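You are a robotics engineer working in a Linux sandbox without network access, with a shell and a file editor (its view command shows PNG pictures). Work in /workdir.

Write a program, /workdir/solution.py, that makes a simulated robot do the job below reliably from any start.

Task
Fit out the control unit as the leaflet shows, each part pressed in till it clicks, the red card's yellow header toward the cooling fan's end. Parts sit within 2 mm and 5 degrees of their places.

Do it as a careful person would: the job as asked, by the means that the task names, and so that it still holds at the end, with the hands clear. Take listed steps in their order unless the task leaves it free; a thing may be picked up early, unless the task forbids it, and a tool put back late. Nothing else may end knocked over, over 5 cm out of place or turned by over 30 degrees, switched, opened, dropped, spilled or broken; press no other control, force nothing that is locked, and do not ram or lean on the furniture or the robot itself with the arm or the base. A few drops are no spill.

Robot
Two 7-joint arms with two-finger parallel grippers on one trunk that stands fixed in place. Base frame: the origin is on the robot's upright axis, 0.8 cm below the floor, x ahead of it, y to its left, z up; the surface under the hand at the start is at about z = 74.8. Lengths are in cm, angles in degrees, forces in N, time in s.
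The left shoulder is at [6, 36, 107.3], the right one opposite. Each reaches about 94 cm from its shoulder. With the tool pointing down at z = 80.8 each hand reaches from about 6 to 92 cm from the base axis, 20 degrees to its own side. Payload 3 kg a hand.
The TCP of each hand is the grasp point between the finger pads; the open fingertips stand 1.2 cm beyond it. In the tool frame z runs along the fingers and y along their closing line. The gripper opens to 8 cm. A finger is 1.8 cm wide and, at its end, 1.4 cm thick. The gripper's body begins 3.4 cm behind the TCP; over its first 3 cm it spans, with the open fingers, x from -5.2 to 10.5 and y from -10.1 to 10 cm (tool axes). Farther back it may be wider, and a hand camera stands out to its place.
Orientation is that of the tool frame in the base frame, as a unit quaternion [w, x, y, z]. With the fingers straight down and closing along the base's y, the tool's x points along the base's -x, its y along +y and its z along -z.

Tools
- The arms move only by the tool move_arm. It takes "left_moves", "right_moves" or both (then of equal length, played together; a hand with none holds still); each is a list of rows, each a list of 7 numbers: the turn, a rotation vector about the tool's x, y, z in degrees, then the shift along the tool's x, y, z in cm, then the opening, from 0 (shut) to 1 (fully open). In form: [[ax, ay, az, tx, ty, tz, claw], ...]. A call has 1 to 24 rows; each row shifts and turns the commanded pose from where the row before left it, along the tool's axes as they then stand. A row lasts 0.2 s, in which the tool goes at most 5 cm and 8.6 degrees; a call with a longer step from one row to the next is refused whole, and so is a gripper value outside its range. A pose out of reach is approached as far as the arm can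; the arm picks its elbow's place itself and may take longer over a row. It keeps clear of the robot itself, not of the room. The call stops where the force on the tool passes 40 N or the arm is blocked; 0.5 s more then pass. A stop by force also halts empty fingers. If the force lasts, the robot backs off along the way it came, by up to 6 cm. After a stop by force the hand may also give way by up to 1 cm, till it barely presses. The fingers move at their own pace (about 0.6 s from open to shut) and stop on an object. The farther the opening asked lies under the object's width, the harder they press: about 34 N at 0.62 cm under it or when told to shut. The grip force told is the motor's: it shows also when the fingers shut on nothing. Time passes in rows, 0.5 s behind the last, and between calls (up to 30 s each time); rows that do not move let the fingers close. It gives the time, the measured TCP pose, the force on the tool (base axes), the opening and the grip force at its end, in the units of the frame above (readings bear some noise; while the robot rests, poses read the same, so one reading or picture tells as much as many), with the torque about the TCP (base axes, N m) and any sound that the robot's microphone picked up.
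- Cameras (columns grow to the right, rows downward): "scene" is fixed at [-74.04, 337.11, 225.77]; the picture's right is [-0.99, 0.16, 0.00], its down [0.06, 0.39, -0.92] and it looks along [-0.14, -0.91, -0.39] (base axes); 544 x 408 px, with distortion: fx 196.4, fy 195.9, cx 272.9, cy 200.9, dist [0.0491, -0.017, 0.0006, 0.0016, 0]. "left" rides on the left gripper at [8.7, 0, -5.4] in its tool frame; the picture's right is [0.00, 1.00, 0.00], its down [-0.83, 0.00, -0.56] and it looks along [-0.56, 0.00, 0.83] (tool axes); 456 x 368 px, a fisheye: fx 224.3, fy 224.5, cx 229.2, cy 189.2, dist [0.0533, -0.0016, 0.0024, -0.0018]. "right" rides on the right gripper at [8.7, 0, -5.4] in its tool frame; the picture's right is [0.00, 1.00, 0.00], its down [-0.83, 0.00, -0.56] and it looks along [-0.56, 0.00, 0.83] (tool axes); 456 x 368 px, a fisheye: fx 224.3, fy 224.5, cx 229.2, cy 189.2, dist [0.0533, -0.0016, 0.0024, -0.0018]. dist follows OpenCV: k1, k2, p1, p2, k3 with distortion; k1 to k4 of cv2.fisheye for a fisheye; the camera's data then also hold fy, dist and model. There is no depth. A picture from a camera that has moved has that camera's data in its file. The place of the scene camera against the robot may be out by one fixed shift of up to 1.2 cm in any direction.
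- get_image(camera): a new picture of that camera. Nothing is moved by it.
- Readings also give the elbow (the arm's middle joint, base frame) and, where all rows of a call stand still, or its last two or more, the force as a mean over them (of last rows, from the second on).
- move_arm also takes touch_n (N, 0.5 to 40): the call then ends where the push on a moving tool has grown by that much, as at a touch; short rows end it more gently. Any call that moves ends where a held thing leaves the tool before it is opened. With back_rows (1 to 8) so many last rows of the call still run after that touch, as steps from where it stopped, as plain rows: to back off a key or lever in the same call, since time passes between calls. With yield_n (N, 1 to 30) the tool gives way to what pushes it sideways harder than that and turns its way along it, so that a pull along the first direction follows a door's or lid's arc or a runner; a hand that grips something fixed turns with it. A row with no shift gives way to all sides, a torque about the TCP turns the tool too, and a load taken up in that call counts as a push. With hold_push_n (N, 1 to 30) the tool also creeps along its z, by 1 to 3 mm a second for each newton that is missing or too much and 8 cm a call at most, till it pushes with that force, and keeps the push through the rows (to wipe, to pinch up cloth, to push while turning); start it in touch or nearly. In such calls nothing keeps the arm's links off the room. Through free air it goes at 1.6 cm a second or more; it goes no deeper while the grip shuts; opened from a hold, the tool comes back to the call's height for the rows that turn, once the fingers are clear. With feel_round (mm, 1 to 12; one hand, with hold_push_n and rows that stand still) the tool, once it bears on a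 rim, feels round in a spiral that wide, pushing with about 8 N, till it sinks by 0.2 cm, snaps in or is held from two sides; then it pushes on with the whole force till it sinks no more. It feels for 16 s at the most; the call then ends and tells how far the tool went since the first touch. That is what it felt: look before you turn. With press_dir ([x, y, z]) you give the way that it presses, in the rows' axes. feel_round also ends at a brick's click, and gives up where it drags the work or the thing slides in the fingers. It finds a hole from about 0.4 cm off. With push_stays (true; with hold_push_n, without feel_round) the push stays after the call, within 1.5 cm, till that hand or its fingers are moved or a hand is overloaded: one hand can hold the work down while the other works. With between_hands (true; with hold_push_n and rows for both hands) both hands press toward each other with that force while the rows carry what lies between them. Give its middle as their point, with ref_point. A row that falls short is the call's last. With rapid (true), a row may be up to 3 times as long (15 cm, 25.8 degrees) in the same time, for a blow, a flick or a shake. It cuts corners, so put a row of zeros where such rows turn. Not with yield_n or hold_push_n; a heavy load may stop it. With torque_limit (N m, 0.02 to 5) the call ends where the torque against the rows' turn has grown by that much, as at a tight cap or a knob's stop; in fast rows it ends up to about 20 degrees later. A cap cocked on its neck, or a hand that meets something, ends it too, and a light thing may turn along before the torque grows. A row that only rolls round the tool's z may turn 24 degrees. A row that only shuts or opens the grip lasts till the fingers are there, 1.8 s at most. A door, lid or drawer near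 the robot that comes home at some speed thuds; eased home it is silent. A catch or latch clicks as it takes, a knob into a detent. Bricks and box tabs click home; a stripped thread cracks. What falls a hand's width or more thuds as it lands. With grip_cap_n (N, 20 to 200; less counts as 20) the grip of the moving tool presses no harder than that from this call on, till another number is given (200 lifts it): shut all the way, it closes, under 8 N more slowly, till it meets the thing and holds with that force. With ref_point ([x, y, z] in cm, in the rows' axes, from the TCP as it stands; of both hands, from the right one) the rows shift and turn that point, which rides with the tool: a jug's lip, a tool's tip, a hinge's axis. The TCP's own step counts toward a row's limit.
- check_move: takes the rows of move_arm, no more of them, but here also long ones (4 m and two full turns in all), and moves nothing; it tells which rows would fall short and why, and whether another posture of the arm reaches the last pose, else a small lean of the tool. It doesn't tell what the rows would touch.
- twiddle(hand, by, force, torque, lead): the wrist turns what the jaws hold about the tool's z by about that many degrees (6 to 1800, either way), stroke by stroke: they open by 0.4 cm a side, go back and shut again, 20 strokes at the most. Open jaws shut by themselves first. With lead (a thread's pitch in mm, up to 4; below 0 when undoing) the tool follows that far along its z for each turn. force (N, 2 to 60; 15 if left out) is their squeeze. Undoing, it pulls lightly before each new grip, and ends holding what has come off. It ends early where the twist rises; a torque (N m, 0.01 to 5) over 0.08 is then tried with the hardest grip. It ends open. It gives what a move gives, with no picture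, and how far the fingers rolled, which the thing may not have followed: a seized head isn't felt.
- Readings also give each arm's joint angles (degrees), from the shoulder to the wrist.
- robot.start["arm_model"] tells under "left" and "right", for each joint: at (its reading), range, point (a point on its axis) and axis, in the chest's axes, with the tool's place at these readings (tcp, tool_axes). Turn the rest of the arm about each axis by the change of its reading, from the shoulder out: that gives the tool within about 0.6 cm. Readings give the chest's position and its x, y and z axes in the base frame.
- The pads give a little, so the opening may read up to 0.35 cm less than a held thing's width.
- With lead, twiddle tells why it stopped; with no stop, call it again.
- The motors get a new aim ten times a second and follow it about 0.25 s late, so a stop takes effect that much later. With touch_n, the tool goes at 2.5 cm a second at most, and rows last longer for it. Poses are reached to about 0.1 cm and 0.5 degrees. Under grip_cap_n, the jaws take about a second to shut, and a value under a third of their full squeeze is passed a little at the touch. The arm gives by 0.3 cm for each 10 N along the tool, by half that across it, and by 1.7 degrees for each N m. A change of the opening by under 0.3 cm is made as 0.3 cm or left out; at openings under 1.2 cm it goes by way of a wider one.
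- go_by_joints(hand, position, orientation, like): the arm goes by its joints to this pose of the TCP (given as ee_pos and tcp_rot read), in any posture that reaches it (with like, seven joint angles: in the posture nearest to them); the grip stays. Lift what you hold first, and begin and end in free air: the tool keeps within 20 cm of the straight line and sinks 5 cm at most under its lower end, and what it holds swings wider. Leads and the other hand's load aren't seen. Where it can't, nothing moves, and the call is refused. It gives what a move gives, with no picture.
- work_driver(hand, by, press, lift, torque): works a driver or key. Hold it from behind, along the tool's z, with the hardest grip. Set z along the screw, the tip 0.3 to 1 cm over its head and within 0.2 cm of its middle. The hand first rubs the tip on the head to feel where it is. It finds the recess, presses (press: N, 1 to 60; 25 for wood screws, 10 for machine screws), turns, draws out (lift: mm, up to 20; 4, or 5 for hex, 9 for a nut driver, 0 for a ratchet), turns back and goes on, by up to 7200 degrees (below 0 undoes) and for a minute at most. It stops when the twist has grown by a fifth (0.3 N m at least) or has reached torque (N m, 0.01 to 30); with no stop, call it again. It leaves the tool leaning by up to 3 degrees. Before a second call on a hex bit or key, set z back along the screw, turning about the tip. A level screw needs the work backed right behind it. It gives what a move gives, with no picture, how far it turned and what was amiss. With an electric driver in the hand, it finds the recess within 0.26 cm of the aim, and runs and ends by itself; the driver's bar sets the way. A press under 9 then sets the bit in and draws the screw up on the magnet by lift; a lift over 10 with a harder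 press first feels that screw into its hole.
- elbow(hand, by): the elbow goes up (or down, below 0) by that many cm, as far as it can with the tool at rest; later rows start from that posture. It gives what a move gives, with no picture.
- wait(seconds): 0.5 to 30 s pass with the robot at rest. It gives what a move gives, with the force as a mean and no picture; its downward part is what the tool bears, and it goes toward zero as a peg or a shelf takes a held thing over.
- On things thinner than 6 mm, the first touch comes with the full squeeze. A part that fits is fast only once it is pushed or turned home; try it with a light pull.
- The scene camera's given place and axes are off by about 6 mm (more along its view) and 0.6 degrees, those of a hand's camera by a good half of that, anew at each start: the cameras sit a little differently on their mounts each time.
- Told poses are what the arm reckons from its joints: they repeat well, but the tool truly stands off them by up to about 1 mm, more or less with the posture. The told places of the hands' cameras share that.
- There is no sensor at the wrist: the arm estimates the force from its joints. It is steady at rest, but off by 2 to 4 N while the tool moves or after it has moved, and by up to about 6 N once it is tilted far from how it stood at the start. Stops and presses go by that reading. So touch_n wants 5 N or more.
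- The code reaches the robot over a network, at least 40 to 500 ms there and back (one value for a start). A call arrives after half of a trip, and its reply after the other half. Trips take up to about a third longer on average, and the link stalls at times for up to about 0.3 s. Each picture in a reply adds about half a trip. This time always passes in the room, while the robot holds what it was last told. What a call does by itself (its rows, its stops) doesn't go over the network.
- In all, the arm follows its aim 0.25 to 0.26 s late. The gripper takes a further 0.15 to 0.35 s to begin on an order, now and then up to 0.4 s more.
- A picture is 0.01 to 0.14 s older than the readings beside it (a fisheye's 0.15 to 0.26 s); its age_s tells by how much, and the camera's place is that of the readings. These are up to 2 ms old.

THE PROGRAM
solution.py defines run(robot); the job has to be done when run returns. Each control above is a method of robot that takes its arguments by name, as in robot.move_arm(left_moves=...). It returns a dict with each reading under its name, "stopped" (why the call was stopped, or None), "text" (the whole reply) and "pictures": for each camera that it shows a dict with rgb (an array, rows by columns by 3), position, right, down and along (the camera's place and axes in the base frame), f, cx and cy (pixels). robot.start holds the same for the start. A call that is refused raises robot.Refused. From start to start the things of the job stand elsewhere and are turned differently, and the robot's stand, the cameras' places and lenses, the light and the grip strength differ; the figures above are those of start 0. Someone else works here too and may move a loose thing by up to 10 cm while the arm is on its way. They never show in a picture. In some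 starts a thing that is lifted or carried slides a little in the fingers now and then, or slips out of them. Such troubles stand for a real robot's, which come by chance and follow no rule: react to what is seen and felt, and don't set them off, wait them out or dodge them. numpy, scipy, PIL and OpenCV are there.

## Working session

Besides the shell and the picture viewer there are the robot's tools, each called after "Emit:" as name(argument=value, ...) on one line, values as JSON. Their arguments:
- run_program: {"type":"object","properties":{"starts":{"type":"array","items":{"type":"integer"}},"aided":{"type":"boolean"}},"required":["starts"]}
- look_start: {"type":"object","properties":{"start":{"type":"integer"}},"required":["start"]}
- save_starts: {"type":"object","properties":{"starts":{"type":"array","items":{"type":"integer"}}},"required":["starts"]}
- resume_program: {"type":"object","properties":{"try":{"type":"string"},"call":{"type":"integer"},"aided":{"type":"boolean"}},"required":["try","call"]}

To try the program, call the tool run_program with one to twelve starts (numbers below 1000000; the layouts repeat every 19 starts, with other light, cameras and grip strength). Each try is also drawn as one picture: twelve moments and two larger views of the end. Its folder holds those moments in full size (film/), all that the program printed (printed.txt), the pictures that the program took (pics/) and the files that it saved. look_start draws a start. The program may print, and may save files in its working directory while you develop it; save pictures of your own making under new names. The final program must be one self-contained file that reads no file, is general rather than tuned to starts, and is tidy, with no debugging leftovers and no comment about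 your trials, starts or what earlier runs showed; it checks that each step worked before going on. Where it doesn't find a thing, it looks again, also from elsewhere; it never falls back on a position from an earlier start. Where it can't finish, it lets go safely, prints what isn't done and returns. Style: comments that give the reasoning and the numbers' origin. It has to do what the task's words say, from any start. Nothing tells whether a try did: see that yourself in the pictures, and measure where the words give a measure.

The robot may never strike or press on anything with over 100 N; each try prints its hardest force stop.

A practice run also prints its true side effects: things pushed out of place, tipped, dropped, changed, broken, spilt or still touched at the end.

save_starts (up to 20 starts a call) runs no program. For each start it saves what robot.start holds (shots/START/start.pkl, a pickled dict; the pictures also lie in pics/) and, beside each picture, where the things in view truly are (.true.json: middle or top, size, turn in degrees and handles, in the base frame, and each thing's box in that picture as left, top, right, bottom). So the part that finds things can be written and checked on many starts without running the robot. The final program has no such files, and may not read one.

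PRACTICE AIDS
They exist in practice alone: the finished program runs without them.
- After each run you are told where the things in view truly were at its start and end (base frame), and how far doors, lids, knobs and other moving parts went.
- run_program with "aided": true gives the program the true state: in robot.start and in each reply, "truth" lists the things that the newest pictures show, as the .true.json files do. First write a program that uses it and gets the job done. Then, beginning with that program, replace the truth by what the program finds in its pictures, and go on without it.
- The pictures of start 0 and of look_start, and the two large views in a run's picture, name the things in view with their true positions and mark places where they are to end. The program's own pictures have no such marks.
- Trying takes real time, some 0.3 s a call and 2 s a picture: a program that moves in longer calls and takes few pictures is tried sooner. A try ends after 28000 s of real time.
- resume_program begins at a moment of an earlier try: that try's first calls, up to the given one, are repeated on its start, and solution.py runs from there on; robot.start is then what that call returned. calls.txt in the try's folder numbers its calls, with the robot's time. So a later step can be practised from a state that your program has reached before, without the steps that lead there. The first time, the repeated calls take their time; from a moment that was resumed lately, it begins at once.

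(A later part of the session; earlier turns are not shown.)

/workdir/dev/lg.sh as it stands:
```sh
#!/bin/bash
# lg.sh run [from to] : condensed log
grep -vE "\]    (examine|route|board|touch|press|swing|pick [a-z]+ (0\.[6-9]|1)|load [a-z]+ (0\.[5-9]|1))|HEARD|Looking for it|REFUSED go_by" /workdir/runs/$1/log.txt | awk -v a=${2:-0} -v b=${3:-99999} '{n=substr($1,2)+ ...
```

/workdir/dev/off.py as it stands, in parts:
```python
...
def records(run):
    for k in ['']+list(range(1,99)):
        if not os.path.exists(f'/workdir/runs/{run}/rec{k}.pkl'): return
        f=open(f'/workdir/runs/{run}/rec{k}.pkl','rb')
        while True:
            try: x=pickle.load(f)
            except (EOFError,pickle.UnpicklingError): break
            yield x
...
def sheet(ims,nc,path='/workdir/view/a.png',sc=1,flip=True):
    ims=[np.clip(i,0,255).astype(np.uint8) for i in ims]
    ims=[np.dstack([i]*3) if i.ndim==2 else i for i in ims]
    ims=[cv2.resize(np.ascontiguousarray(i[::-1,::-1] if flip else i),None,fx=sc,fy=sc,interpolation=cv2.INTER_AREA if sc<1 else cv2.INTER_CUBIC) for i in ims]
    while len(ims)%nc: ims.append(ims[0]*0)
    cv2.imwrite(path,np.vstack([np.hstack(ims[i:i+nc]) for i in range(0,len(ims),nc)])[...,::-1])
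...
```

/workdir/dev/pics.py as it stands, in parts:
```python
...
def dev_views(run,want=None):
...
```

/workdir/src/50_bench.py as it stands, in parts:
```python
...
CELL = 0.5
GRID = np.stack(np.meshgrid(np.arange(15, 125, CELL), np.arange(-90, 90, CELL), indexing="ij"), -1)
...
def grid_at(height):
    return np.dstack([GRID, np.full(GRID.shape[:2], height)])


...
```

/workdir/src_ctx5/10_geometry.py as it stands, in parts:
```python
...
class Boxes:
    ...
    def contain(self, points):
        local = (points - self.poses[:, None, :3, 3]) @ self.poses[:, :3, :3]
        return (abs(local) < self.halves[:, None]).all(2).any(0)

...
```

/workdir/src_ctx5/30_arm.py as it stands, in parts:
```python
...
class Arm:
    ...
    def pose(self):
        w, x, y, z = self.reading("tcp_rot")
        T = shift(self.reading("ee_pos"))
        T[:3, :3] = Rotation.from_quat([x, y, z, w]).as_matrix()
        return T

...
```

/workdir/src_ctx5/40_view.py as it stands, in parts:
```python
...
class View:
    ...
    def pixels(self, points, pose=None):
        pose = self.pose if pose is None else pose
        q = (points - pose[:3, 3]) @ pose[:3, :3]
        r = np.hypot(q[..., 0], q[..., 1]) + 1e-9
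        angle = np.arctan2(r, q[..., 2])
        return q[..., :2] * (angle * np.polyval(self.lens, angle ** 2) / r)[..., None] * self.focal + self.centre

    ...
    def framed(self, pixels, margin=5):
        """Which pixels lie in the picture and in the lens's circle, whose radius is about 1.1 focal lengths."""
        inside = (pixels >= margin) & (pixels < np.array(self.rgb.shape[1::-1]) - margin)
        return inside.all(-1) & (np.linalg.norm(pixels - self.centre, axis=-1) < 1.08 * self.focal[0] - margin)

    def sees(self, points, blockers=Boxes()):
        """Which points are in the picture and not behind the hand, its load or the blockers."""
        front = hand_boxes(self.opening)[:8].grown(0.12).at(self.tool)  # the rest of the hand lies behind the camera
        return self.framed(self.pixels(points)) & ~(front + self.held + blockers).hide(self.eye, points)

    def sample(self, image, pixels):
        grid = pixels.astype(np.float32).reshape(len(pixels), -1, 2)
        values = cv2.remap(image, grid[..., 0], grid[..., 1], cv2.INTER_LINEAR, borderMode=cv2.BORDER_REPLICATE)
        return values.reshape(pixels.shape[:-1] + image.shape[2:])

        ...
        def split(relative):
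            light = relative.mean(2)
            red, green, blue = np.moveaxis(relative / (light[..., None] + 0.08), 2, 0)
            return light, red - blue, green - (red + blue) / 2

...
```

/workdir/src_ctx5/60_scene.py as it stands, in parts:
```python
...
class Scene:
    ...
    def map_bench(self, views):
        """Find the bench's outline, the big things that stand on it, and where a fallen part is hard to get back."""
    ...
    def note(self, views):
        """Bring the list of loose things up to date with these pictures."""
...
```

Emit:
run_program(starts=[24,32,33,34,35,36,37,38,45,50,39,41])

```text
start 24: the program ran to its end; ended at 1480 s after 702 calls; force stops 0; side effects: none; picture: runs/017_start24/film.png
truly, at the start (base frame, cm): control chassis middle [60.7, 3.1, 76.6], turned -104.0 degrees; plug-in relay middle [48.3, 11.5, 75.6], turned -74.0 degrees; plug-in relay middle [57.9, 42.4, 75.6], turned 162.0 degrees; plug-in relay middle [71.0, 35.2, 75.6], turned -119.0 degrees; cartridge fuse middle [75.1, 22.2, 75.2], turned 50.0 degrees; cartridge fuse middle [81.0, 34.9, 75.2], turned 19.0 degrees; cartridge fuse middle [56.2, 27.4, 75.2], turned 53.0 degrees; three-way terminal block middle [63.2, 28.3, 75.3], turned -127.0 degrees; five-way terminal block middle [77.4, 10.5, 75.3], turned -121.0 degrees; two-way terminal block middle [81.1, 26.1, 75.3], turned 170.0 degrees; four-way terminal block middle [42.7, 3.1, 75.3], turned -164.0 degrees; encoder module middle [70.7, -38.4, 75.3], turned -130.0 degrees; cooling fan middle [43.1, -26.1, 75.4], turned 179.0 degrees; board pillar middle [72.9, -11.3, 75.2], turned -162.0 degrees; board pillar middle [51.4, 29.2, 75.2], turned 15.0 degrees; board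 pillar middle [67.6, -17.5, 75.2], turned -144.0 degrees
truly, at the end (base frame, cm): control chassis middle [60.7, 3.1, 76.6], turned -104.0 degrees; plug-in relay middle [69.4, 12.9, 78.1], turned 75.0 degrees; plug-in relay middle [68.3, 8.6, 78.2], turned 76.0 degrees; plug-in relay middle [67.3, 4.4, 78.1], turned 76.0 degrees; cartridge fuse middle [63.7, 14.9, 77.6], turned 76.0 degrees; cartridge fuse middle [62.9, 11.6, 77.6], turned 75.0 degrees; cartridge fuse middle [62.0, 8.3, 77.7], turned 76.0 degrees; three-way terminal block middle [56.9, 15.1, 77.5], turned -104.0 degrees; five-way terminal block middle [55.2, 8.5, 77.5], turned 76.0 degrees; two-way terminal block middle [53.5, 1.9, 77.5], turned -104.0 degrees; four-way terminal block middle [51.9, -4.7, 77.5], turned 75.0 degrees; encoder module middle [66.0, -0.3, 78.4], turned 76.0 degrees; cooling fan middle [63.9, -7.8, 78.9], turned 165.0 degrees; board pillar middle [59.7, -6.7, 77.7], turned -179.0 degrees; board pillar middle [56.5, -5.9, 77.7], turned 133.0 degrees; board pillar middle [58.7, 2.6, 77.7], turned 151.0 degrees
[702] All parts are fitted.
[702] cpu 88 time 1479.8

start 32: the program ran to its end; ended at 1859 s after 875 calls; force stops 0; side effects: none; picture: runs/017_start32/film.png
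truly, at the start (base frame, cm): control chassis middle [54.7, 12.8, 76.5], turned -78.0 degrees; plug-in relay middle [40.2, 34.0, 75.5], turned -112.0 degrees; plug-in relay middle [37.6, 26.9, 75.5], turned -16.0 degrees; plug-in relay middle [69.0, 21.8, 75.5], turned 170.0 degrees; cartridge fuse middle [52.8, 43.7, 75.0], turned -43.0 degrees; cartridge fuse middle [53.6, 32.4, 75.0], turned -161.0 degrees; cartridge fuse middle [31.0, 20.7, 75.0], turned -58.0 degrees; three-way terminal block middle [64.9, 33.8, 75.1], turned -113.0 degrees; five-way terminal block middle [41.6, -1.4, 75.1], turned 19.0 degrees; two-way terminal block middle [42.7, 9.7, 75.1], turned -47.0 degrees; four-way terminal block middle [57.6, 37.0, 75.1], turned 81.0 degrees; encoder module middle [54.3, -6.4, 75.1], turned -118.0 degrees; cooling fan middle [62.3, -23.8, 75.2], turned 142.0 degrees; board pillar middle [49.1, -13.3, 75.0], turned -54.0 degrees; board pillar middle [32.0, 15.5, 75.0], turned 152.0 degrees; board pillar middle [34.7, 6.3, 75.0], turned -11.0 degrees
truly, at the end (base frame, cm): control chassis middle [54.6, 12.8, 76.5], turned -78.0 degrees; plug-in relay middle [58.3, 26.3, 78.2], turned -78.0 degrees; plug-in relay middle [59.3, 21.7, 78.1], turned -78.0 degrees; plug-in relay middle [60.2, 17.2, 78.2], turned 102.0 degrees; cartridge fuse middle [51.9, 25.5, 77.6], turned 102.0 degrees; cartridge fuse middle [52.7, 21.9, 77.6], turned 104.0 degrees; cartridge fuse middle [53.4, 18.3, 77.6], turned 103.0 degrees; three-way terminal block middle [45.3, 22.4, 77.5], turned -77.0 degrees; five-way terminal block middle [46.9, 15.3, 77.5], turned -78.0 degrees; two-way terminal block middle [48.4, 8.2, 77.5], turned -78.0 degrees; four-way terminal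 block middle [49.9, 1.1, 77.5], turned -78.0 degrees; encoder module middle [61.3, 12.1, 78.4], turned -78.0 degrees; cooling fan middle [62.9, 3.9, 79.0], turned -168.0 degrees; board pillar middle [52.9, 11.3, 77.7], turned 164.0 degrees; board pillar middle [58.4, 2.9, 77.7], turned -165.0 degrees; board pillar middle [56.4, 12.1, 77.7], turned -169.0 degrees
[875] All parts are fitted.
[875] cpu 174 time 1859.3

start 33: the program ran to its end; ended at 1434 s after 708 calls; force stops 0; side effects: none; picture: runs/017_start33/film.png
truly, at the start (base frame, cm): control chassis middle [48.4, 21.7, 76.8], turned -89.0 degrees; plug-in relay middle [47.9, 43.2, 75.8], turned -59.0 degrees; plug-in relay middle [55.9, 47.8, 75.8], turned 69.0 degrees; plug-in relay middle [54.1, 57.5, 75.8], turned -37.0 degrees; cartridge fuse middle [69.4, 21.5, 75.4], turned 106.0 degrees; cartridge fuse middle [38.6, 55.1, 75.4], turned -97.0 degrees; cartridge fuse middle [39.7, 43.2, 75.4], turned 116.0 degrees; three-way terminal block middle [63.0, 24.6, 75.6], turned 86.0 degrees; five-way terminal block middle [32.5, 40.2, 75.6], turned 93.0 degrees; two-way terminal block middle [65.5, 38.2, 75.6], turned 138.0 degrees; four-way terminal block middle [48.4, -0.3, 75.6], turned -26.0 degrees; encoder module middle [65.0, -8.0, 75.6], turned -33.0 degrees; cooling fan middle [77.5, 6.4, 75.6], turned -37.0 degrees; board pillar middle [70.7, 1.1, 75.4], turned 134.0 degrees; board pillar middle [34.5, -4.0, 75.4], turned 17.0 degrees; board pillar middle [65.2, -2.3, 75.4], turned -174.0 degrees
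truly, at the end (base frame, cm): control chassis middle [48.4, 21.7, 76.8], turned -89.0 degrees; two-way terminal block middle [41.7, 18.7, 77.8], turned -90.0 degrees; four-way terminal block middle [41.8, 11.7, 77.8], turned 91.0 degrees; cooling fan middle [54.5, 11.9, 79.2], turned 1.0 degrees; board pillar middle [50.0, 11.9, 77.9], turned -178.0 degrees; board pillar middle [46.6, 11.8, 77.9], turned 160.0 degrees; logic card middle [48.3, 16.3, 79.6], turned -89.0 degrees; ear plug tub middle [47.1, -84.0, 77.4], turned -85.0 degrees; leaflet middle [82.6, 41.4, 88.2], turned -85.0 degrees; lens cleaner bottle middle [55.4, -87.3, 78.4], turned -85.0 degrees; barrier cream bottle middle [47.8, -92.0, 79.4], turned -85.0 degrees; pocket torch middle [56.1, -95.3, 78.8], turned -85.0 degrees
[708] All parts are fitted.
[708] cpu 103 time 1433.5

start 34: the program ran to its end; ended at 1156 s after 685 calls; force stops 0; side effects: none; picture: runs/017_start34/film.png
truly, at the start (base frame, cm): control chassis middle [49.3, 16.7, 77.1], turned 103.0 degrees; plug-in relay middle [66.3, 30.0, 76.1], turned 9.0 degrees; plug-in relay middle [62.0, 37.2, 76.1], turned 140.0 degrees; plug-in relay middle [31.5, 34.1, 76.1], turned 62.0 degrees; cartridge fuse middle [54.8, 38.1, 75.6], turned 141.0 degrees; cartridge fuse middle [33.5, 48.8, 75.6], turned 163.0 degrees; cartridge fuse middle [65.0, 13.9, 75.6], turned -172.0 degrees; three-way terminal block middle [58.2, 48.5, 75.7], turned -100.0 degrees; five-way terminal block middle [38.8, 41.3, 75.7], turned 141.0 degrees; two-way terminal block middle [34.2, -1.7, 75.7], turned -104.0 degrees; four-way terminal block middle [48.6, 39.0, 75.7], turned -163.0 degrees; encoder module middle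 [62.9, -23.2, 75.7], turned 126.0 degrees; cooling fan middle [59.2, -7.2, 75.8], turned 64.0 degrees; board pillar middle [32.4, 22.0, 75.6], turned 30.0 degrees; board pillar middle [50.0, -3.8, 75.6], turned -38.0 degrees; board pillar middle [67.7, 1.6, 75.6], turned -110.0 degrees
truly, at the end (base frame, cm): control chassis middle [49.2, 16.7, 77.1], turned 103.0 degrees; plug-in relay middle [66.3, 30.0, 76.1], turned 9.0 degrees; plug-in relay middle [44.5, 7.3, 78.8], turned 103.0 degrees; plug-in relay middle [45.5, 2.6, 78.9], turned -78.0 degrees; cartridge fuse middle [54.8, 38.1, 75.6], turned 141.0 degrees; cartridge fuse middle [33.5, 48.8, 75.6], turned 163.0 degrees; cartridge fuse middle [65.0, 13.9, 75.6], turned -172.0 degrees; three-way terminal block middle [58.2, 48.5, 75.7], turned -100.0 degrees; five-way terminal block middle [38.8, 41.3, 75.7], turned 141.0 degrees; two-way terminal block middle [34.2, -1.7, 75.7], turned -104.0 degrees; four-way terminal block middle [48.6, 39.0, 75.7], turned -163.0 degrees; encoder module middle [62.9, -23.2, 75.7], turned 126.0 degrees; cooling fan middle [59.2, -7.2, 75.8], turned 64.0 degrees; board pillar middle [32.4, 22.0, 75.6], turned 30.0 degrees; board pillar middle [50.0, -3.8, 75.6], turned -38.0 degrees; board pillar middle [67.7, 1.6, 75.6], turned -110.0 degrees
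[685] Not fitted: orange relay, encoder module, cooling fan, yellow fuse, red fuse, blue fuse, board pillar, board pillar, board pillar, board pillar, logic card, 3-way terminal block, 5-way terminal block, 2-way terminal block, 4-way terminal block
[685] cpu 97 time 1156.3

start 35: the program ran to its end; ended at 1686 s after 752 calls; force stops 0; side effects: none; picture: runs/017_start35/film.png
truly, at the start (base frame, cm): control chassis middle [52.4, -9.9, 75.4], turned -94.0 degrees; plug-in relay middle [39.3, -17.0, 74.4], turned 11.0 degrees; plug-in relay middle [46.2, 24.6, 74.4], turned 142.0 degrees; plug-in relay middle [60.7, 13.2, 74.4], turned -135.0 degrees; cartridge fuse middle [64.6, 7.9, 74.0], turned 38.0 degrees; cartridge fuse middle [62.4, 27.2, 74.0], turned 126.0 degrees; cartridge fuse middle [47.5, 19.1, 74.0], turned 17.0 degrees; three-way terminal block middle [31.2, 8.2, 74.1], turned -126.0 degrees; five-way terminal block middle [50.0, 31.8, 74.1], turned -124.0 degrees; two-way terminal block middle [68.9, 1.4, 74.1], turned 96.0 degrees; four-way terminal block middle [53.3, 15.7, 74.1], turned -64.0 degrees; encoder module middle [54.1, -42.5, 74.1], turned 161.0 degrees; cooling fan middle [34.2, -24.3, 74.2], turned 71.0 degrees; board pillar middle [60.1, -31.8, 74.0], turned -113.0 degrees; board pillar middle [68.2, -6.8, 74.0], turned -143.0 degrees; board pillar middle [37.5, -5.6, 74.0], turned -81.0 degrees
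truly, at the end (base frame, cm): control chassis middle [52.3, -9.9, 75.4], turned -94.0 degrees; plug-in relay middle [59.1, 1.3, 76.9], turned 87.0 degrees; plug-in relay middle [58.8, -3.1, 76.9], turned 86.0 degrees; plug-in relay middle [58.5, -7.3, 76.9], turned 87.0 degrees; cartridge fuse middle [53.2, 2.2, 76.4], turned -93.0 degrees; cartridge fuse middle [52.9, -1.2, 76.4], turned 86.0 degrees; cartridge fuse middle [52.7, -4.6, 76.4], turned 86.0 degrees; three-way terminal block middle [46.5, 1.2, 76.3], turned 86.0 degrees; five-way terminal block middle [46.0, -5.6, 76.3], turned -94.0 degrees; two-way terminal block middle [45.6, -12.3, 76.3], turned -94.0 degrees; four-way terminal block middle [45.1, -19.1, 76.3], turned 86.0 degrees; encoder module middle [58.1, -12.2, 77.1], turned -94.0 degrees; cooling fan middle [57.4, -19.9, 77.7], turned -4.0 degrees; board pillar middle [53.7, -10.9, 76.5], turned 176.0 degrees; board pillar middle [50.4, -10.7, 76.5], turned -136.0 degrees; board pillar middle [53.1, -19.6, 76.5], turned 3.0 degrees
[752] All parts are fitted.
[752] cpu 145 time 1686.3

start 36: the program ran to its end; ended at 2343 s after 1227 calls; force stops 0; side effects: none; picture: runs/017_start36/film.png
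truly, at the start (base frame, cm): control chassis middle [68.2, 7.1, 77.0], turned -86.0 degrees; plug-in relay middle [70.3, 43.2, 76.0], turned 20.0 degrees; plug-in relay middle [43.6, 17.6, 76.0], turned 7.0 degrees; plug-in relay middle [61.3, 32.3, 76.0], turned 123.0 degrees; cartridge fuse middle [78.0, 26.5, 75.5], turned 160.0 degrees; cartridge fuse middle [72.0, 31.8, 75.5], turned -135.0 degrees; cartridge fuse middle [69.3, 37.5, 75.5], turned -88.0 degrees; three-way terminal block middle [77.4, 34.2, 75.7], turned -166.0 degrees; five-way terminal block middle [50.0, -10.5, 75.7], turned 47.0 degrees; two-way terminal block middle [50.2, 11.7, 75.7], turned -88.0 degrees; four-way terminal block middle [59.6, 50.0, 75.7], turned 178.0 degrees; encoder module middle [58.7, -26.3, 75.7], turned 75.0 degrees; cooling fan middle [79.8, -18.2, 75.7], turned -64.0 degrees; board pillar middle [84.2, -1.2, 75.5], turned -28.0 degrees; board pillar middle [50.1, 2.8, 75.5], turned 122.0 degrees; board pillar middle [55.6, 3.1, 75.5], turned 106.0 degrees
truly, at the end (base frame, cm): control chassis middle [68.2, 7.1, 77.0], turned -86.0 degrees; plug-in relay middle [73.8, 20.1, 78.7], turned -86.0 degrees; plug-in relay middle [74.1, 15.4, 78.7], turned 94.0 degrees; plug-in relay middle [74.4, 10.7, 78.7], turned -85.0 degrees; cartridge fuse middle [67.3, 20.2, 78.1], turned 94.0 degrees; cartridge fuse middle [67.5, 16.5, 78.2], turned 94.0 degrees; cartridge fuse middle [67.8, 12.9, 78.1], turned 94.0 degrees; three-way terminal block middle [77.4, 34.2, 75.7], turned -166.0 degrees; five-way terminal block middle [50.0, -10.5, 75.7], turned 46.0 degrees; two-way terminal block middle [50.2, 11.7, 75.7], turned -88.0 degrees; encoder module middle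 [74.8, 5.5, 78.9], turned -86.0 degrees; cooling fan middle [75.2, -2.9, 79.5], turned 94.0 degrees; board pillar middle [84.2, -1.2, 75.5], turned -28.0 degrees; board pillar middle [70.5, -3.2, 78.2], turned 48.0 degrees; board pillar middle [66.3, 6.0, 78.2], turned 147.0 degrees; board pillar middle [69.8, 6.2, 78.2], turned 74.0 degrees
[1227] Not fitted: board pillar, logic card, 3-way terminal block, 5-way terminal block, 2-way terminal block, 4-way terminal block
[1227] cpu 292 time 2342.6

start 37: the program ran to its end; ended at 1487 s after 709 calls; force stops 0; side effects: none; picture: runs/017_start37/film.png
truly, at the start (base frame, cm): control chassis middle [68.6, -11.7, 76.7], turned -96.0 degrees; plug-in relay middle [84.0, -10.8, 75.6], turned -142.0 degrees; plug-in relay middle [73.1, 16.0, 75.6], turned -141.0 degrees; plug-in relay middle [56.6, 17.3, 75.6], turned -33.0 degrees; cartridge fuse middle [80.3, 7.5, 75.1], turned -126.0 degrees; cartridge fuse middle [62.4, 20.6, 75.1], turned -2.0 degrees; cartridge fuse middle [65.9, 31.3, 75.1], turned -38.0 degrees; three-way terminal block middle [54.4, -11.5, 75.3], turned -25.0 degrees; five-way terminal block middle [52.6, -4.9, 75.3], turned -38.0 degrees; two-way terminal block middle [87.8, 16.0, 75.3], turned 131.0 degrees; four-way terminal block middle [53.8, 3.4, 75.3], turned 118.0 degrees; encoder module middle [77.5, -52.9, 75.3], turned -105.0 degrees; cooling fan middle [49.5, -22.2, 75.3], turned -70.0 degrees; board pillar middle [59.5, 10.7, 75.1], turned -166.0 degrees; board pillar middle [72.0, 8.2, 75.1], turned 129.0 degrees; board pillar middle [69.6, -35.2, 75.1], turned 129.0 degrees
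truly, at the end (base frame, cm): control chassis middle [68.6, -11.7, 76.7], turned -96.0 degrees; plug-in relay middle [75.5, -9.3, 78.4], turned 84.0 degrees; plug-in relay middle [76.0, -4.5, 78.3], turned -97.0 degrees; plug-in relay middle [76.6, 0.2, 78.3], turned 84.0 degrees; cartridge fuse middle [70.1, 1.5, 77.8], turned 84.0 degrees; cartridge fuse middle [69.7, -2.2, 77.8], turned 84.0 degrees; cartridge fuse middle [69.3, -5.9, 77.8], turned 84.0 degrees; three-way terminal block middle [62.7, 0.8, 77.7], turned 84.0 degrees; five-way terminal block middle [61.9, -6.6, 77.7], turned 84.0 degrees; two-way terminal block middle [61.1, -14.0, 77.7], turned -97.0 degrees; four-way terminal block middle [60.2, -21.4, 77.7], turned -96.0 degrees; encoder module middle [74.9, -14.6, 78.6], turned 84.0 degrees; cooling fan middle [73.7, -23.0, 79.2], turned -96.0 degrees; board pillar middle [65.4, -22.0, 77.8], turned 144.0 degrees; board pillar middle [66.5, -12.5, 77.8], turned -37.0 degrees; board pillar middle [69.0, -22.4, 77.8], turned -6.0 degrees
[709] All parts are fitted.
[709] cpu 79 time 1487.3

start 38: the program ran to its end; ended at 1395 s after 676 calls; force stops 0; side effects: none; picture: runs/017_start38/film.png
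truly, at the start (base frame, cm): control chassis middle [64.1, 9.9, 77.0], turned 80.0 degrees; plug-in relay middle [62.1, 43.5, 75.9], turned 145.0 degrees; plug-in relay middle [43.0, 30.1, 75.9], turned -9.0 degrees; plug-in relay middle [78.6, 33.2, 75.9], turned 25.0 degrees; cartridge fuse middle [58.2, 33.9, 75.4], turned -115.0 degrees; cartridge fuse middle [62.2, 56.1, 75.4], turned 70.0 degrees; cartridge fuse middle [45.7, 20.0, 75.4], turned 153.0 degrees; three-way terminal block middle [67.8, 33.2, 75.6], turned 45.0 degrees; five-way terminal block middle [46.3, 42.1, 75.6], turned -135.0 degrees; two-way terminal block middle [69.1, 39.7, 75.6], turned -149.0 degrees; four-way terminal block middle [73.9, 46.5, 75.6], turned -107.0 degrees; encoder module middle [69.1, -32.8, 75.6], turned 10.0 degrees; cooling fan middle [46.3, -20.8, 75.6], turned 120.0 degrees; board pillar middle [48.2, 48.2, 75.4], turned 45.0 degrees; board pillar middle [65.2, -16.9, 75.4], turned -135.0 degrees; board pillar middle [73.8, -12.8, 75.4], turned -83.0 degrees
truly, at the end (base frame, cm): control chassis middle [64.1, 9.9, 77.0], turned 80.0 degrees; plug-in relay middle [55.4, -1.7, 78.7], turned 81.0 degrees; plug-in relay middle [56.2, 3.1, 78.6], turned 80.0 degrees; plug-in relay middle [57.0, 7.8, 78.6], turned 81.0 degrees; cartridge fuse middle [61.9, -3.3, 78.1], turned -100.0 degrees; cartridge fuse middle [62.5, 0.4, 78.1], turned -99.0 degrees; cartridge fuse middle [63.1, 4.1, 78.1], turned -99.0 degrees; three-way terminal block middle [69.3, -2.9, 78.0], turned 80.0 degrees; five-way terminal block middle [70.6, 4.5, 78.0], turned -100.0 degrees; two-way terminal block middle [71.8, 11.9, 78.0], turned -99.0 degrees; four-way terminal block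 middle [73.1, 19.3, 78.0], turned -100.0 degrees; encoder module middle [57.9, 13.1, 78.9], turned 81.0 degrees; cooling fan middle [59.5, 21.6, 79.5], turned -99.0 degrees; board pillar middle [67.9, 20.1, 78.2], turned 20.0 degrees; board pillar middle [64.3, 20.8, 78.2], turned -9.0 degrees; board pillar middle [66.3, 10.6, 78.2], turned -10.0 degrees
[676] All parts are fitted.
[676] cpu 81 time 1394.7

start 45: the program ran to its end; ended at 1924 s after 914 calls; force stops 0; side effects: none; picture: runs/017_start45/film.png
truly, at the start (base frame, cm): control chassis middle [56.1, -1.8, 75.2], turned -96.0 degrees; plug-in relay middle [53.8, 26.1, 74.2], turned -174.0 degrees; plug-in relay middle [50.8, 42.0, 74.2], turned -39.0 degrees; plug-in relay middle [55.6, 32.5, 74.2], turned 29.0 degrees; cartridge fuse middle [73.6, 20.2, 73.7], turned -118.0 degrees; cartridge fuse middle [72.1, 43.8, 73.7], turned 5.0 degrees; cartridge fuse middle [41.5, 27.0, 73.7], turned 75.0 degrees; three-way terminal block middle [62.8, 38.6, 73.9], turned -153.0 degrees; five-way terminal block middle [39.7, -11.2, 73.9], turned 35.0 degrees; two-way terminal block middle [65.0, 21.0, 73.9], turned 15.0 degrees; four-way terminal block middle [32.7, -9.0, 73.9], turned -96.0 degrees; encoder module middle [64.5, -31.7, 73.9], turned 63.0 degrees; cooling fan middle [71.6, -24.8, 73.9], turned -102.0 degrees; board pillar middle [45.7, 15.7, 73.8], turned 95.0 degrees; board pillar middle [47.9, 20.5, 73.8], turned 170.0 degrees; board pillar middle [53.6, -38.3, 73.8], turned 148.0 degrees
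truly, at the end (base frame, cm): control chassis middle [56.1, -1.8, 75.2], turned -96.0 degrees; plug-in relay middle [62.6, 0.5, 76.8], turned -97.0 degrees; plug-in relay middle [63.0, 4.9, 76.8], turned -96.0 degrees; plug-in relay middle [63.6, 9.5, 76.8], turned 84.0 degrees; cartridge fuse middle [57.4, 10.7, 76.2], turned 84.0 degrees; cartridge fuse middle [57.0, 7.2, 76.2], turned 84.0 degrees; cartridge fuse middle [56.7, 3.7, 76.3], turned 84.0 degrees; five-way terminal block middle [49.7, 2.9, 76.2], turned -96.0 degrees; two-way terminal block middle [49.0, -4.0, 76.2], turned -97.0 degrees; four-way terminal block middle [48.2, -11.0, 76.2], turned 83.0 degrees; encoder module middle [62.0, -4.4, 77.0], turned -96.0 degrees; cooling fan middle [61.0, -12.4, 77.6], turned -6.0 degrees; board pillar middle [53.1, -11.6, 76.3], turned 120.0 degrees; board pillar middle [56.5, -11.9, 76.3], turned -122.0 degrees; board pillar middle [54.1, -2.6, 76.3], turned 132.0 degrees; board pillar middle [57.5, -3.0, 76.3], turned 174.0 degrees
[914] All parts are fitted.
[914] cpu 144 time 1923.8

start 50: the program ran to its end; ended at 1339 s after 636 calls; force stops 0; side effects: none; picture: runs/017_start50/film.png
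truly, at the start (base frame, cm): control chassis middle [62.7, 0.3, 76.2], turned 111.0 degrees; plug-in relay middle [63.8, 40.4, 75.2], turned -90.0 degrees; plug-in relay middle [54.8, 20.7, 75.2], turned 155.0 degrees; plug-in relay middle [43.3, 24.6, 75.2], turned -147.0 degrees; cartridge fuse middle [42.9, 29.8, 74.8], turned 169.0 degrees; cartridge fuse middle [84.7, 28.7, 74.8], turned 13.0 degrees; cartridge fuse middle [44.0, 17.0, 74.8], turned 92.0 degrees; three-way terminal block middle [58.0, 31.8, 75.0], turned 25.0 degrees; five-way terminal block middle [42.9, -8.2, 75.0], turned 153.0 degrees; two-way terminal block middle [54.0, 30.1, 75.0], turned 0.0 degrees; four-way terminal block middle [68.9, 23.6, 75.0], turned 16.0 degrees; encoder module middle [71.2, -19.7, 75.0], turned -95.0 degrees; cooling fan middle [47.7, -35.6, 75.0], turned -77.0 degrees; board pillar middle [39.8, -28.2, 74.8], turned 5.0 degrees; board pillar middle [42.0, 5.7, 74.8], turned -120.0 degrees; board pillar middle [49.1, -24.3, 74.8], turned -91.0 degrees
truly, at the end (base frame, cm): control chassis middle [62.5, 0.3, 76.2], turned 111.0 degrees; plug-in relay middle [61.0, -12.8, 77.7], turned -69.0 degrees; plug-in relay middle [59.4, -8.7, 77.8], turned -70.0 degrees; plug-in relay middle [57.9, -4.6, 77.8], turned -69.0 degrees; cartridge fuse middle [66.8, -11.2, 77.2], turned -70.0 degrees; cartridge fuse middle [65.6, -8.0, 77.3], turned 111.0 degrees; cartridge fuse middle [64.4, -4.8, 77.2], turned 110.0 degrees; three-way terminal block middle [72.5, -7.4, 77.2], turned 111.0 degrees; five-way terminal block middle [70.1, -1.1, 77.2], turned 111.0 degrees; two-way terminal block middle [67.7, 5.3, 77.2], turned 111.0 degrees; four-way terminal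 block middle [65.3, 11.7, 77.2], turned 111.0 degrees; encoder module middle [56.2, -0.1, 78.0], turned -70.0 degrees; cooling fan middle [53.6, 7.3, 78.5], turned 111.0 degrees; board pillar middle [60.8, 10.0, 77.3], turned -9.0 degrees; board pillar middle [57.7, 8.9, 77.3], turned 22.0 degrees; board pillar middle [60.8, 0.7, 77.3], turned 20.0 degrees
[636] All parts are fitted.
[636] cpu 71 time 1338.7

start 39: the program ran to its end; ended at 1689 s after 699 calls; force stops 0; side effects: none; picture: runs/017_start39/film.png
truly, at the start (base frame, cm): control chassis middle [74.8, -6.0, 75.6], turned -97.0 degrees; plug-in relay middle [80.0, 26.6, 74.5], turned 36.0 degrees; plug-in relay middle [49.4, -2.1, 74.5], turned 76.0 degrees; plug-in relay middle [85.7, 14.1, 74.5], turned -137.0 degrees; cartridge fuse middle [64.9, 23.3, 74.0], turned 0.0 degrees; cartridge fuse middle [62.1, 15.3, 74.0], turned 153.0 degrees; cartridge fuse middle [60.6, 8.5, 74.0], turned -93.0 degrees; three-way terminal block middle [56.2, -2.7, 74.1], turned 148.0 degrees; five-way terminal block middle [55.9, -21.6, 74.1], turned 24.0 degrees; two-way terminal block middle [54.9, 2.3, 74.1], turned 54.0 degrees; four-way terminal block middle [57.9, -11.8, 74.1], turned 108.0 degrees; encoder module middle [43.3, -37.9, 74.1], turned -105.0 degrees; cooling fan middle [86.9, -30.1, 74.2], turned -53.0 degrees; board pillar middle [68.4, -27.6, 74.0], turned 58.0 degrees; board pillar middle [63.5, -49.0, 74.0], turned 32.0 degrees; board pillar middle [47.4, 3.8, 74.0], turned 55.0 degrees
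truly, at the end (base frame, cm): control chassis middle [74.8, -6.0, 75.6], turned -96.0 degrees; plug-in relay middle [82.9, 6.1, 77.3], turned -97.0 degrees; plug-in relay middle [82.3, 1.3, 77.3], turned 84.0 degrees; plug-in relay middle [81.8, -3.6, 77.3], turned -96.0 degrees; cartridge fuse middle [76.3, 7.4, 76.7], turned -96.0 degrees; cartridge fuse middle [75.9, 3.6, 76.7], turned 84.0 degrees; cartridge fuse middle [75.5, -0.1, 76.7], turned 84.0 degrees; three-way terminal block middle [68.8, 6.6, 76.6], turned -96.0 degrees; five-way terminal block middle [68.0, -0.9, 76.6], turned -97.0 degrees; two-way terminal block middle [67.1, -8.4, 76.6], turned -96.0 degrees; four-way terminal block middle [66.3, -16.0, 76.6], turned -97.0 degrees; encoder module middle [81.2, -8.9, 77.4], turned 83.0 degrees; cooling fan middle [80.0, -17.5, 78.1], turned -6.0 degrees; board pillar middle [75.2, -17.0, 76.8], turned -6.0 degrees; board pillar middle [72.6, -6.9, 76.8], turned -37.0 degrees; board pillar middle [71.5, -16.5, 76.8], turned 144.0 degrees
[699] All parts are fitted.
[699] cpu 72 time 1689.0

start 41: the program ran to its end; ended at 1361 s after 678 calls; force stops 0; side effects: none; picture: runs/017_start41/film.png
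truly, at the start (base frame, cm): control chassis middle [61.8, 11.8, 75.2], turned -88.0 degrees; plug-in relay middle [64.8, 42.8, 74.2], turned 145.0 degrees; plug-in relay middle [50.3, 43.7, 74.2], turned 62.0 degrees; plug-in relay middle [45.2, 29.4, 74.2], turned -127.0 degrees; cartridge fuse middle [68.9, 32.4, 73.7], turned -76.0 degrees; cartridge fuse middle [63.6, 52.7, 73.7], turned 91.0 degrees; cartridge fuse middle [57.9, 32.8, 73.7], turned -169.0 degrees; three-way terminal block middle [46.1, 35.4, 73.9], turned -27.0 degrees; five-way terminal block middle [74.3, 32.6, 73.9], turned 58.0 degrees; two-way terminal block middle [41.6, 6.6, 73.9], turned -69.0 degrees; four-way terminal block middle [71.2, 56.6, 73.9], turned -22.0 degrees; encoder module middle [74.5, -13.3, 73.9], turned -67.0 degrees; cooling fan middle [88.2, -17.1, 73.9], turned -130.0 degrees; board pillar middle [43.0, 11.1, 73.8], turned -28.0 degrees; board pillar middle [66.1, -10.4, 73.8], turned 175.0 degrees; board pillar middle [76.5, -1.9, 73.8], turned 128.0 degrees
truly, at the end (base frame, cm): control chassis middle [61.8, 11.8, 75.2], turned -88.0 degrees; plug-in relay middle [67.6, 24.0, 76.7], turned -88.0 degrees; plug-in relay middle [67.7, 19.5, 76.7], turned 93.0 degrees; plug-in relay middle [67.9, 15.0, 76.8], turned -88.0 degrees; cartridge fuse middle [61.4, 24.3, 76.2], turned 92.0 degrees; cartridge fuse middle [61.5, 20.8, 76.2], turned 92.0 degrees; cartridge fuse middle [61.6, 17.3, 76.2], turned 93.0 degrees; three-way terminal block middle [54.7, 22.5, 76.1], turned 92.0 degrees; five-way terminal block middle [54.9, 15.6, 76.1], turned -87.0 degrees; two-way terminal block middle [55.2, 8.6, 76.1], turned 92.0 degrees; four-way terminal block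 middle [55.4, 1.7, 76.1], turned 92.0 degrees; encoder module middle [68.0, 10.0, 77.0], turned -88.0 degrees; cooling fan middle [68.1, 2.1, 77.5], turned 2.0 degrees; board pillar middle [60.3, 1.8, 76.3], turned -179.0 degrees; board pillar middle [63.7, 2.0, 76.3], turned -178.0 degrees; board pillar middle [60.0, 10.8, 76.3], turned -29.0 degrees
[678] All parts are fitted.
[678] cpu 80 time 1361.4
```

```bash
cd /workdir; for s in 34 36 32 35 45 24 33 37 38 39 41 50; do echo -n "$s: "; dev/lg.sh 017_start$s | cut -c1-1800; done
```

```text
34: [21] spot 1.69 102 1.08|ok|ok|[155] spot 1.67 102 1.0799910901250296|[170] locate orange relay [66.2 26.9 82.7] 0.02|[170] no orange relay is in sight.|[191] spot 1.65 102 1.0799910901250296|[212] spot 1.68 102 1.0799910901250296|[225] locate orange relay [58.7 34.4 82.7] 0.06|[225] no orange relay is in sight.|[247] spot 1.67 102 1.0799910901250296|[268] spot 1.67 102 1.0799910901250296|[284] locate orange relay [70.6 20.1 79.9] -0.0|[284] no orange relay is in sight.|[306] spot 1.68 102 1.0799910901250296|[327] spot 1.67 102 1.0799910901250296|[342] locate orange relay [65.9 30. 75.1] 0.0|[342] no orange relay is in sight.|[363] spot 1.67 102 1.0799910901250296|[384] spot 1.67 102 1.0799910901250296|[397] locate orange relay [71. 19.7 79.9] -0.0|[397] no orange relay is in sight.|[419] spot 1.67 102 1.0799910901250296|[440] spot 1.65 102 1.0799910901250296|[454] locate orange relay [65.9 30. 75.1] 0.0|[454] no orange relay is in sight.|[475] spot 1.68 102 1.0799910901250296|[496] spot 1.67 102 1.0799910901250296|[511] locate orange relay [71. 19.7 79.9] -0.0|[511] no orange relay is in sight.|[532] spot 1.67 102 1.0799910901250296|[553] spot 1.67 102 1.0799910901250296|[569] locate orange relay [58.7 34.4 82.7] 0.06|[569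] no orange relay is in sight.|[591] spot 1.67 102 1.0799910901250296|[612] spot 1.65 102 1.0799910901250296|[627] locate orange relay [71. 19.7 79.9] -0.0|[627] no orange relay is in sight.|[648] spot 1.67 102 1.0799910901250296|[669] spot 1.67 102 1.0799910901250296|[684] locate orange relay [65.9 30. 75.1] 0.0|[684] no orange relay is in sight.|[685] Not fitted: orange relay, encoder module, cooling fan, yellow fuse, red fuse, blue fuse, pillar, board p|[685] cpu 97 time 1156.3|
36: [21] spot 1.74 273 1.08|ok|ok|[181] SLIP|ok|ok|ok|ok|ok|ok|[426] load left 0.0 0.0 [-0. -0. -0.] [0. -0. -0.]|ok|[450] no hand can get at the pillar.|[471] spot 1.38 276 1.0462374758499409|[498] load right 0.35 0.35 [-0.02 -0. -0.05] [-0. -0.3 0. ]|[507] SLIP|[537] load left 0.0 0.0 [0. 0. -0.] [0. -0. -0.]|ok|[557] no hand can get at the pillar.|[578] spot 1.4 273 1.0462374758499409|[607] no hand can get at the pillar.|[628] spot 1.4 273 1.0462374758499409|ok|[669] no hand can get at the pillar.|[690] spot 1.39 276 1.0462374758499409|[697] no hand can get at the pillar.|[718] spot 1.39 276 1.0462374758499409|[728] pick left 0.16 [0.04 -0.14 0. 0. 0. 0.21] 0.0|[728] the pillar is no longer where it was.|[749] spot 1.4 273 1.0462374758499409|[752] no hand can get at the pillar.|[773] spot 1.39 276 1.0462374758499409|[798] spot 1.4 276 1.0462374758499409|[813] locate pillar [84.7 -1.5 75.5] 0.93|[831] located [83.91 -0.93 75.55] [1. 0. -0.03] 0.83|[831] no hand can get at the pillar.|[852] spot 1.39 273 1.0462374758499409|[873] spot 1.39 276 1.0462374758499409|[888] locate pillar [83.9 -1.3 75.1] 0.25|[907] located [83.91 -0.92 75.55] [1. 0. -0.02] 0.87|[907] no hand can get at the pillar.|[928] spot 1.4 276 1.0462374758499409|[949] spot 1.38 276 1.0462374758499409|[962] locate pillar [83.9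 -1.2 75.1] 0.49|[982] located [83.9 -0.92 75.56] [1. 0. -0.02] 0.85|[982] no hand can get at the pillar.|[1003] spot 1.39 276 1.0462374758499409|[1027] spot 1.39 276 1.0462374758499409|[1042] locate pillar [84.7 -1.5 75.5] 0.92|[1060] located [83.93 -0.93 75.56] [1. 0. -0.04] 0.83|[1060] no hand can get at the pillar.|[1081] spot 1.38 273 1.0462374758499409|[1102] spot 1.37 276 1.0462374758499409|[1117] locate pillar [83.9 -1.3 75.1] 0.25|[1136] located [83.91 -0.93 75.56] [1. 0. -0.02
32: [21] spot 1.54 282 1.04|ok|ok|[151] SLIP|[196] load right 0.22 0.22 [0.02 0.02 -0.04] [-0. 0.3 0.1]|[197] SLIP|ok|[266] spot 1.51 282 1.0380586272441668|[278] locate encoder module [54.6 -6.7 74.6] 1.0|[295] located [54.28 -6.34 75.13] [-1. -0.01 -0. ] 0.84|[339] load left 0.37 0.93 [-0.08 0.02 0.7 ] [-0.1 1.2 0. ]|ok|ok|ok|ok|ok|ok|[554] load right 0.35 0.35 [-0.04 -0.01 -0.08] [-0. -0.5 0. ]|ok|[584] the hand touched something on its way down to the pillar.|[606] spot 1.45 282 1.0380586272441668|ok|[648] load right 0.27 0.27 [-0.01 -0.01 -0.03] [-0. -0.2 0. ]|[657] SLIP|ok|ok|ok|ok|ok|ok|[875] All parts are fitted.|[875] cpu 174 time 1859.3|
35: [21] spot 1.76 267 0.9600000000000001|ok|ok|ok|[222] SLIP|[267] load left 0.24 0.85 [0.3 0.04 0.15] [-0.1 -3.2 0. ]|ok|ok|[317] SLIP|ok|ok|ok|ok|[497] load left 0.25 0.25 [0.02 0. 0.03] [-0. -0.2 0. ]|ok|[531] load left 0.25 0.25 [0. 0. 0.] [-0. -0. 0.]|ok|ok|ok|ok|ok|ok|ok|[752] All parts are fitted.|[752] cpu 145 time 1686.3|
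45: [21] spot 1.74 264 1.0|[74] close_on 0.0 2.8|[76] the fingers missed the orange relay.|[97] spot 1.79 264 0.999943269994607|[120] SLIP|[139] locate orange relay [42.7 24.9 74.5] 0.5|[157] located [41.48 25.47 74.68] [-0.83 -0.56 0.01] 0.92|ok|[219] SLIP|ok|[311] locate orange relay [62.2 0.4 76.1] 0.99|[328] located [62.61 0.43 77.41] [0.02 0.01 1. ] 0.88|[331] pick left 0.58 [-0.21 -0.03 0.01 -0. -0. -0.14] 0.0|ok|ok|ok|ok|ok|ok|ok|ok|ok|[649] the hand touched something on its way down to the pillar.|[670] spot 1.43 264 0.999943269994607|[670] no hand gets near enough to see the pillar.|[691] spot 1.44 264 0.999943269994607|ok|ok|ok|ok|ok|[865] SLIP|ok|[914] All parts are fitted.|[914] cpu 144 time 1923.8|
24: [21] spot 1.61 255 1.0|ok|[111] pick left 0.0 [0. -0. 0. -0. 0. 0.] 0.0|[111] the blue relay is no longer where it was.|[132] spot 1.64 258 0.9722167597502981|ok|ok|ok|ok|ok|ok|ok|ok|[462] load right 0.25 0.25 [-0.02 -0.01 -0.08] [-0. -1.3 0. ]|ok|[496] load right 0.45 0.45 [0.01 -0. -0.04] [-0. -1.5 0. ]|ok|ok|ok|ok|ok|ok|ok|[702] All parts are fitted.|[702] cpu 88 time 1479.8|
33: [21] spot 1.77 270 1.0|ok|ok|[131] pick left 0.0 [0. -0. 0. 0. 0. 0.] 0.0|[131] the orange relay is no longer where it was.|[152] spot 1.64 270 0.9862875660314536|ok|ok|ok|ok|ok|ok|ok|ok|ok|ok|ok|ok|[546] the right hand fell short.|[570] spot 1.44 270 0.9862875660314536|[578] the right hand fell short.|[600] spot 1.46 270 0.9862875660314536|ok|ok|ok|[708] All parts are fitted.|[708] cpu 103 time 1433.5|
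37: [21] spot 1.71 264 1.08|ok|ok|ok|ok|ok|ok|ok|ok|[408] load left 0.49 0.49 [-0.03 0.02 0.01] [0.1 -0.2 -0. ]|ok|ok|ok|ok|ok|ok|[589] pick right 0.0 [-0. 0. 0. 0. -0. 0.] 0.0|[589] the 5-way blk is no longer where it was.|[611] spot 1.28 264 1.0619375418692618|ok|ok|ok|[709] All parts are fitted.|[709] cpu 79 time 1487.3|
38: [21] spot 1.54 81 1.08|ok|ok|ok|ok|ok|ok|ok|ok|ok|[386] load left 0.39 0.39 [-0.05 -0. -0.1 ] [-0. 0.2 -0. ]|ok|ok|ok|ok|ok|ok|ok|[599] close_on 0.0 3.48|[601] the fingers missed the 4-way blk.|[622] spot 1.43 81 1.0726121082175915|ok|[676] All parts are fitted.|[676] cpu 81 time 1394.7|
39: [21] spot 1.83 264 1.08|ok|ok|ok|ok|[270] load right 0.45 0.77 [0.06 0. 0.21] [-0.1 3.6 0.1]|ok|ok|ok|ok|[423] load right 0.29 0.29 [0.1 -0.01 0.09] [0. 0.3 -0. ]|ok|[456] load left 0.4 0.4 [0.01 0. -0.04] [0. 2.6 0. ]|ok|ok|ok|ok|ok|ok|[643] load left 0.48 0.48 [0. -0. 0.] [0. -0. -0.]|ok|ok|[699] All parts are fitted.|[699] cpu 72 time 1689.0|
41: [21] spot 1.7 273 1.0|ok|ok|[143] close_on 0.0 2.78|[145] the fingers missed the orange relay.|[166] spot 1.62 273 0.9929236184262187|ok|ok|ok|ok|ok|ok|ok|ok|ok|ok|ok|ok|ok|[629] load right 0.31 1.0 [0.18 -0.01 0.22] [0. -0.4 -0. ]|ok|ok|[678] All parts are fitted.|[678] cpu 80 time 1361.4|
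50: [21] spot 1.75 111 0.9600000000000001|ok|ok|ok|ok|ok|ok|ok|ok|ok|ok|[429] load right 0.2 0.2 [-0. -0. -0.] [-0. -0. -0.]|ok|[465] load left 0.35 0.35 [-0.04 0. -0.08] [0. -0.5 -0. ]|ok|ok|ok|ok|ok|ok|[636] All parts are fitted.|[636] cpu 71 time 1338.7|
```

```bash
cd /workdir && cat > dev/t47.py <<'E'
exec(open('/workdir/dev/pics.py').read().split("if __name__")[0])
# run idx(of 'spot' line) ... : ortho picture of the survey that ends there, with clutter and things drawn on
def survey_views(run,idx):
    ids=[i for i,(n,k,r) in zip(range(idx+1),records(run)) if n=='get_image'][-8:]
    return list(dev_views(run,ids))
def ortho(vs,sc,k=2):
    g=np.stack(np.meshgrid(np.arange(15,125,CELL/k),np.arange(-90,90,CELL/k),indexing='ij'),-1); p=np.dstack([g,np.full(g.shape[:2],sc.height)])
    best=np.full(g.shape[:2],1e9); im=np.zeros(g.shape[:2]+(3,),np.uint8)
    for v in vs:
        d=np.linalg.norm(p-v.eye,axis=2); px=v.pixels(p); ok=v.framed(px)&(d<best)&cv2.resize(v.sees(grid_at(sc.height).reshape(-1,3)).reshape(GRID.shape[:2]).astype(np.uint8),d.shape[::-1]).astype(bool)
        im[ok]=v.sample(v.rgb,px)[ok]; best[ok]=d[ok]
    P=lambda q:tuple(int(x) for x in ((q[1]+90)/CELL*k,(q[0]-15)/CELL*k))
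    for h,col in((0.5,(255,0,0)),(10,(255,160,0))):
        m=sc.clutter.contain((p+h*Z).reshape(-1,3)).reshape(d.shape).astype(np.uint8); cv2.drawContours(im,cv2.findContours(m,0,1)[0],-1,col,1)
    for t in sc.things: cv2.circle(im,P(t.pose[:3,3]),11,(0,255,255) if t.kind else (255,0,255),1)
    return im
if len(sys.argv)>2 and 't47' in sys.argv[0]:
    ims=[]
    for run,idx in zip(sys.argv[1::2],sys.argv[2::2]):
        vs=survey_views(run,int(idx)); sc=vs[-1].scene; sc.map_bench(vs); sc.note(vs); ims.append(ortho(vs,sc)[40:400,100:660])
    sheet(ims,2,sc=1.2)
E
python3 dev/t47.py 017_start34 155 017_start36 471
```

```text
(no output)
```

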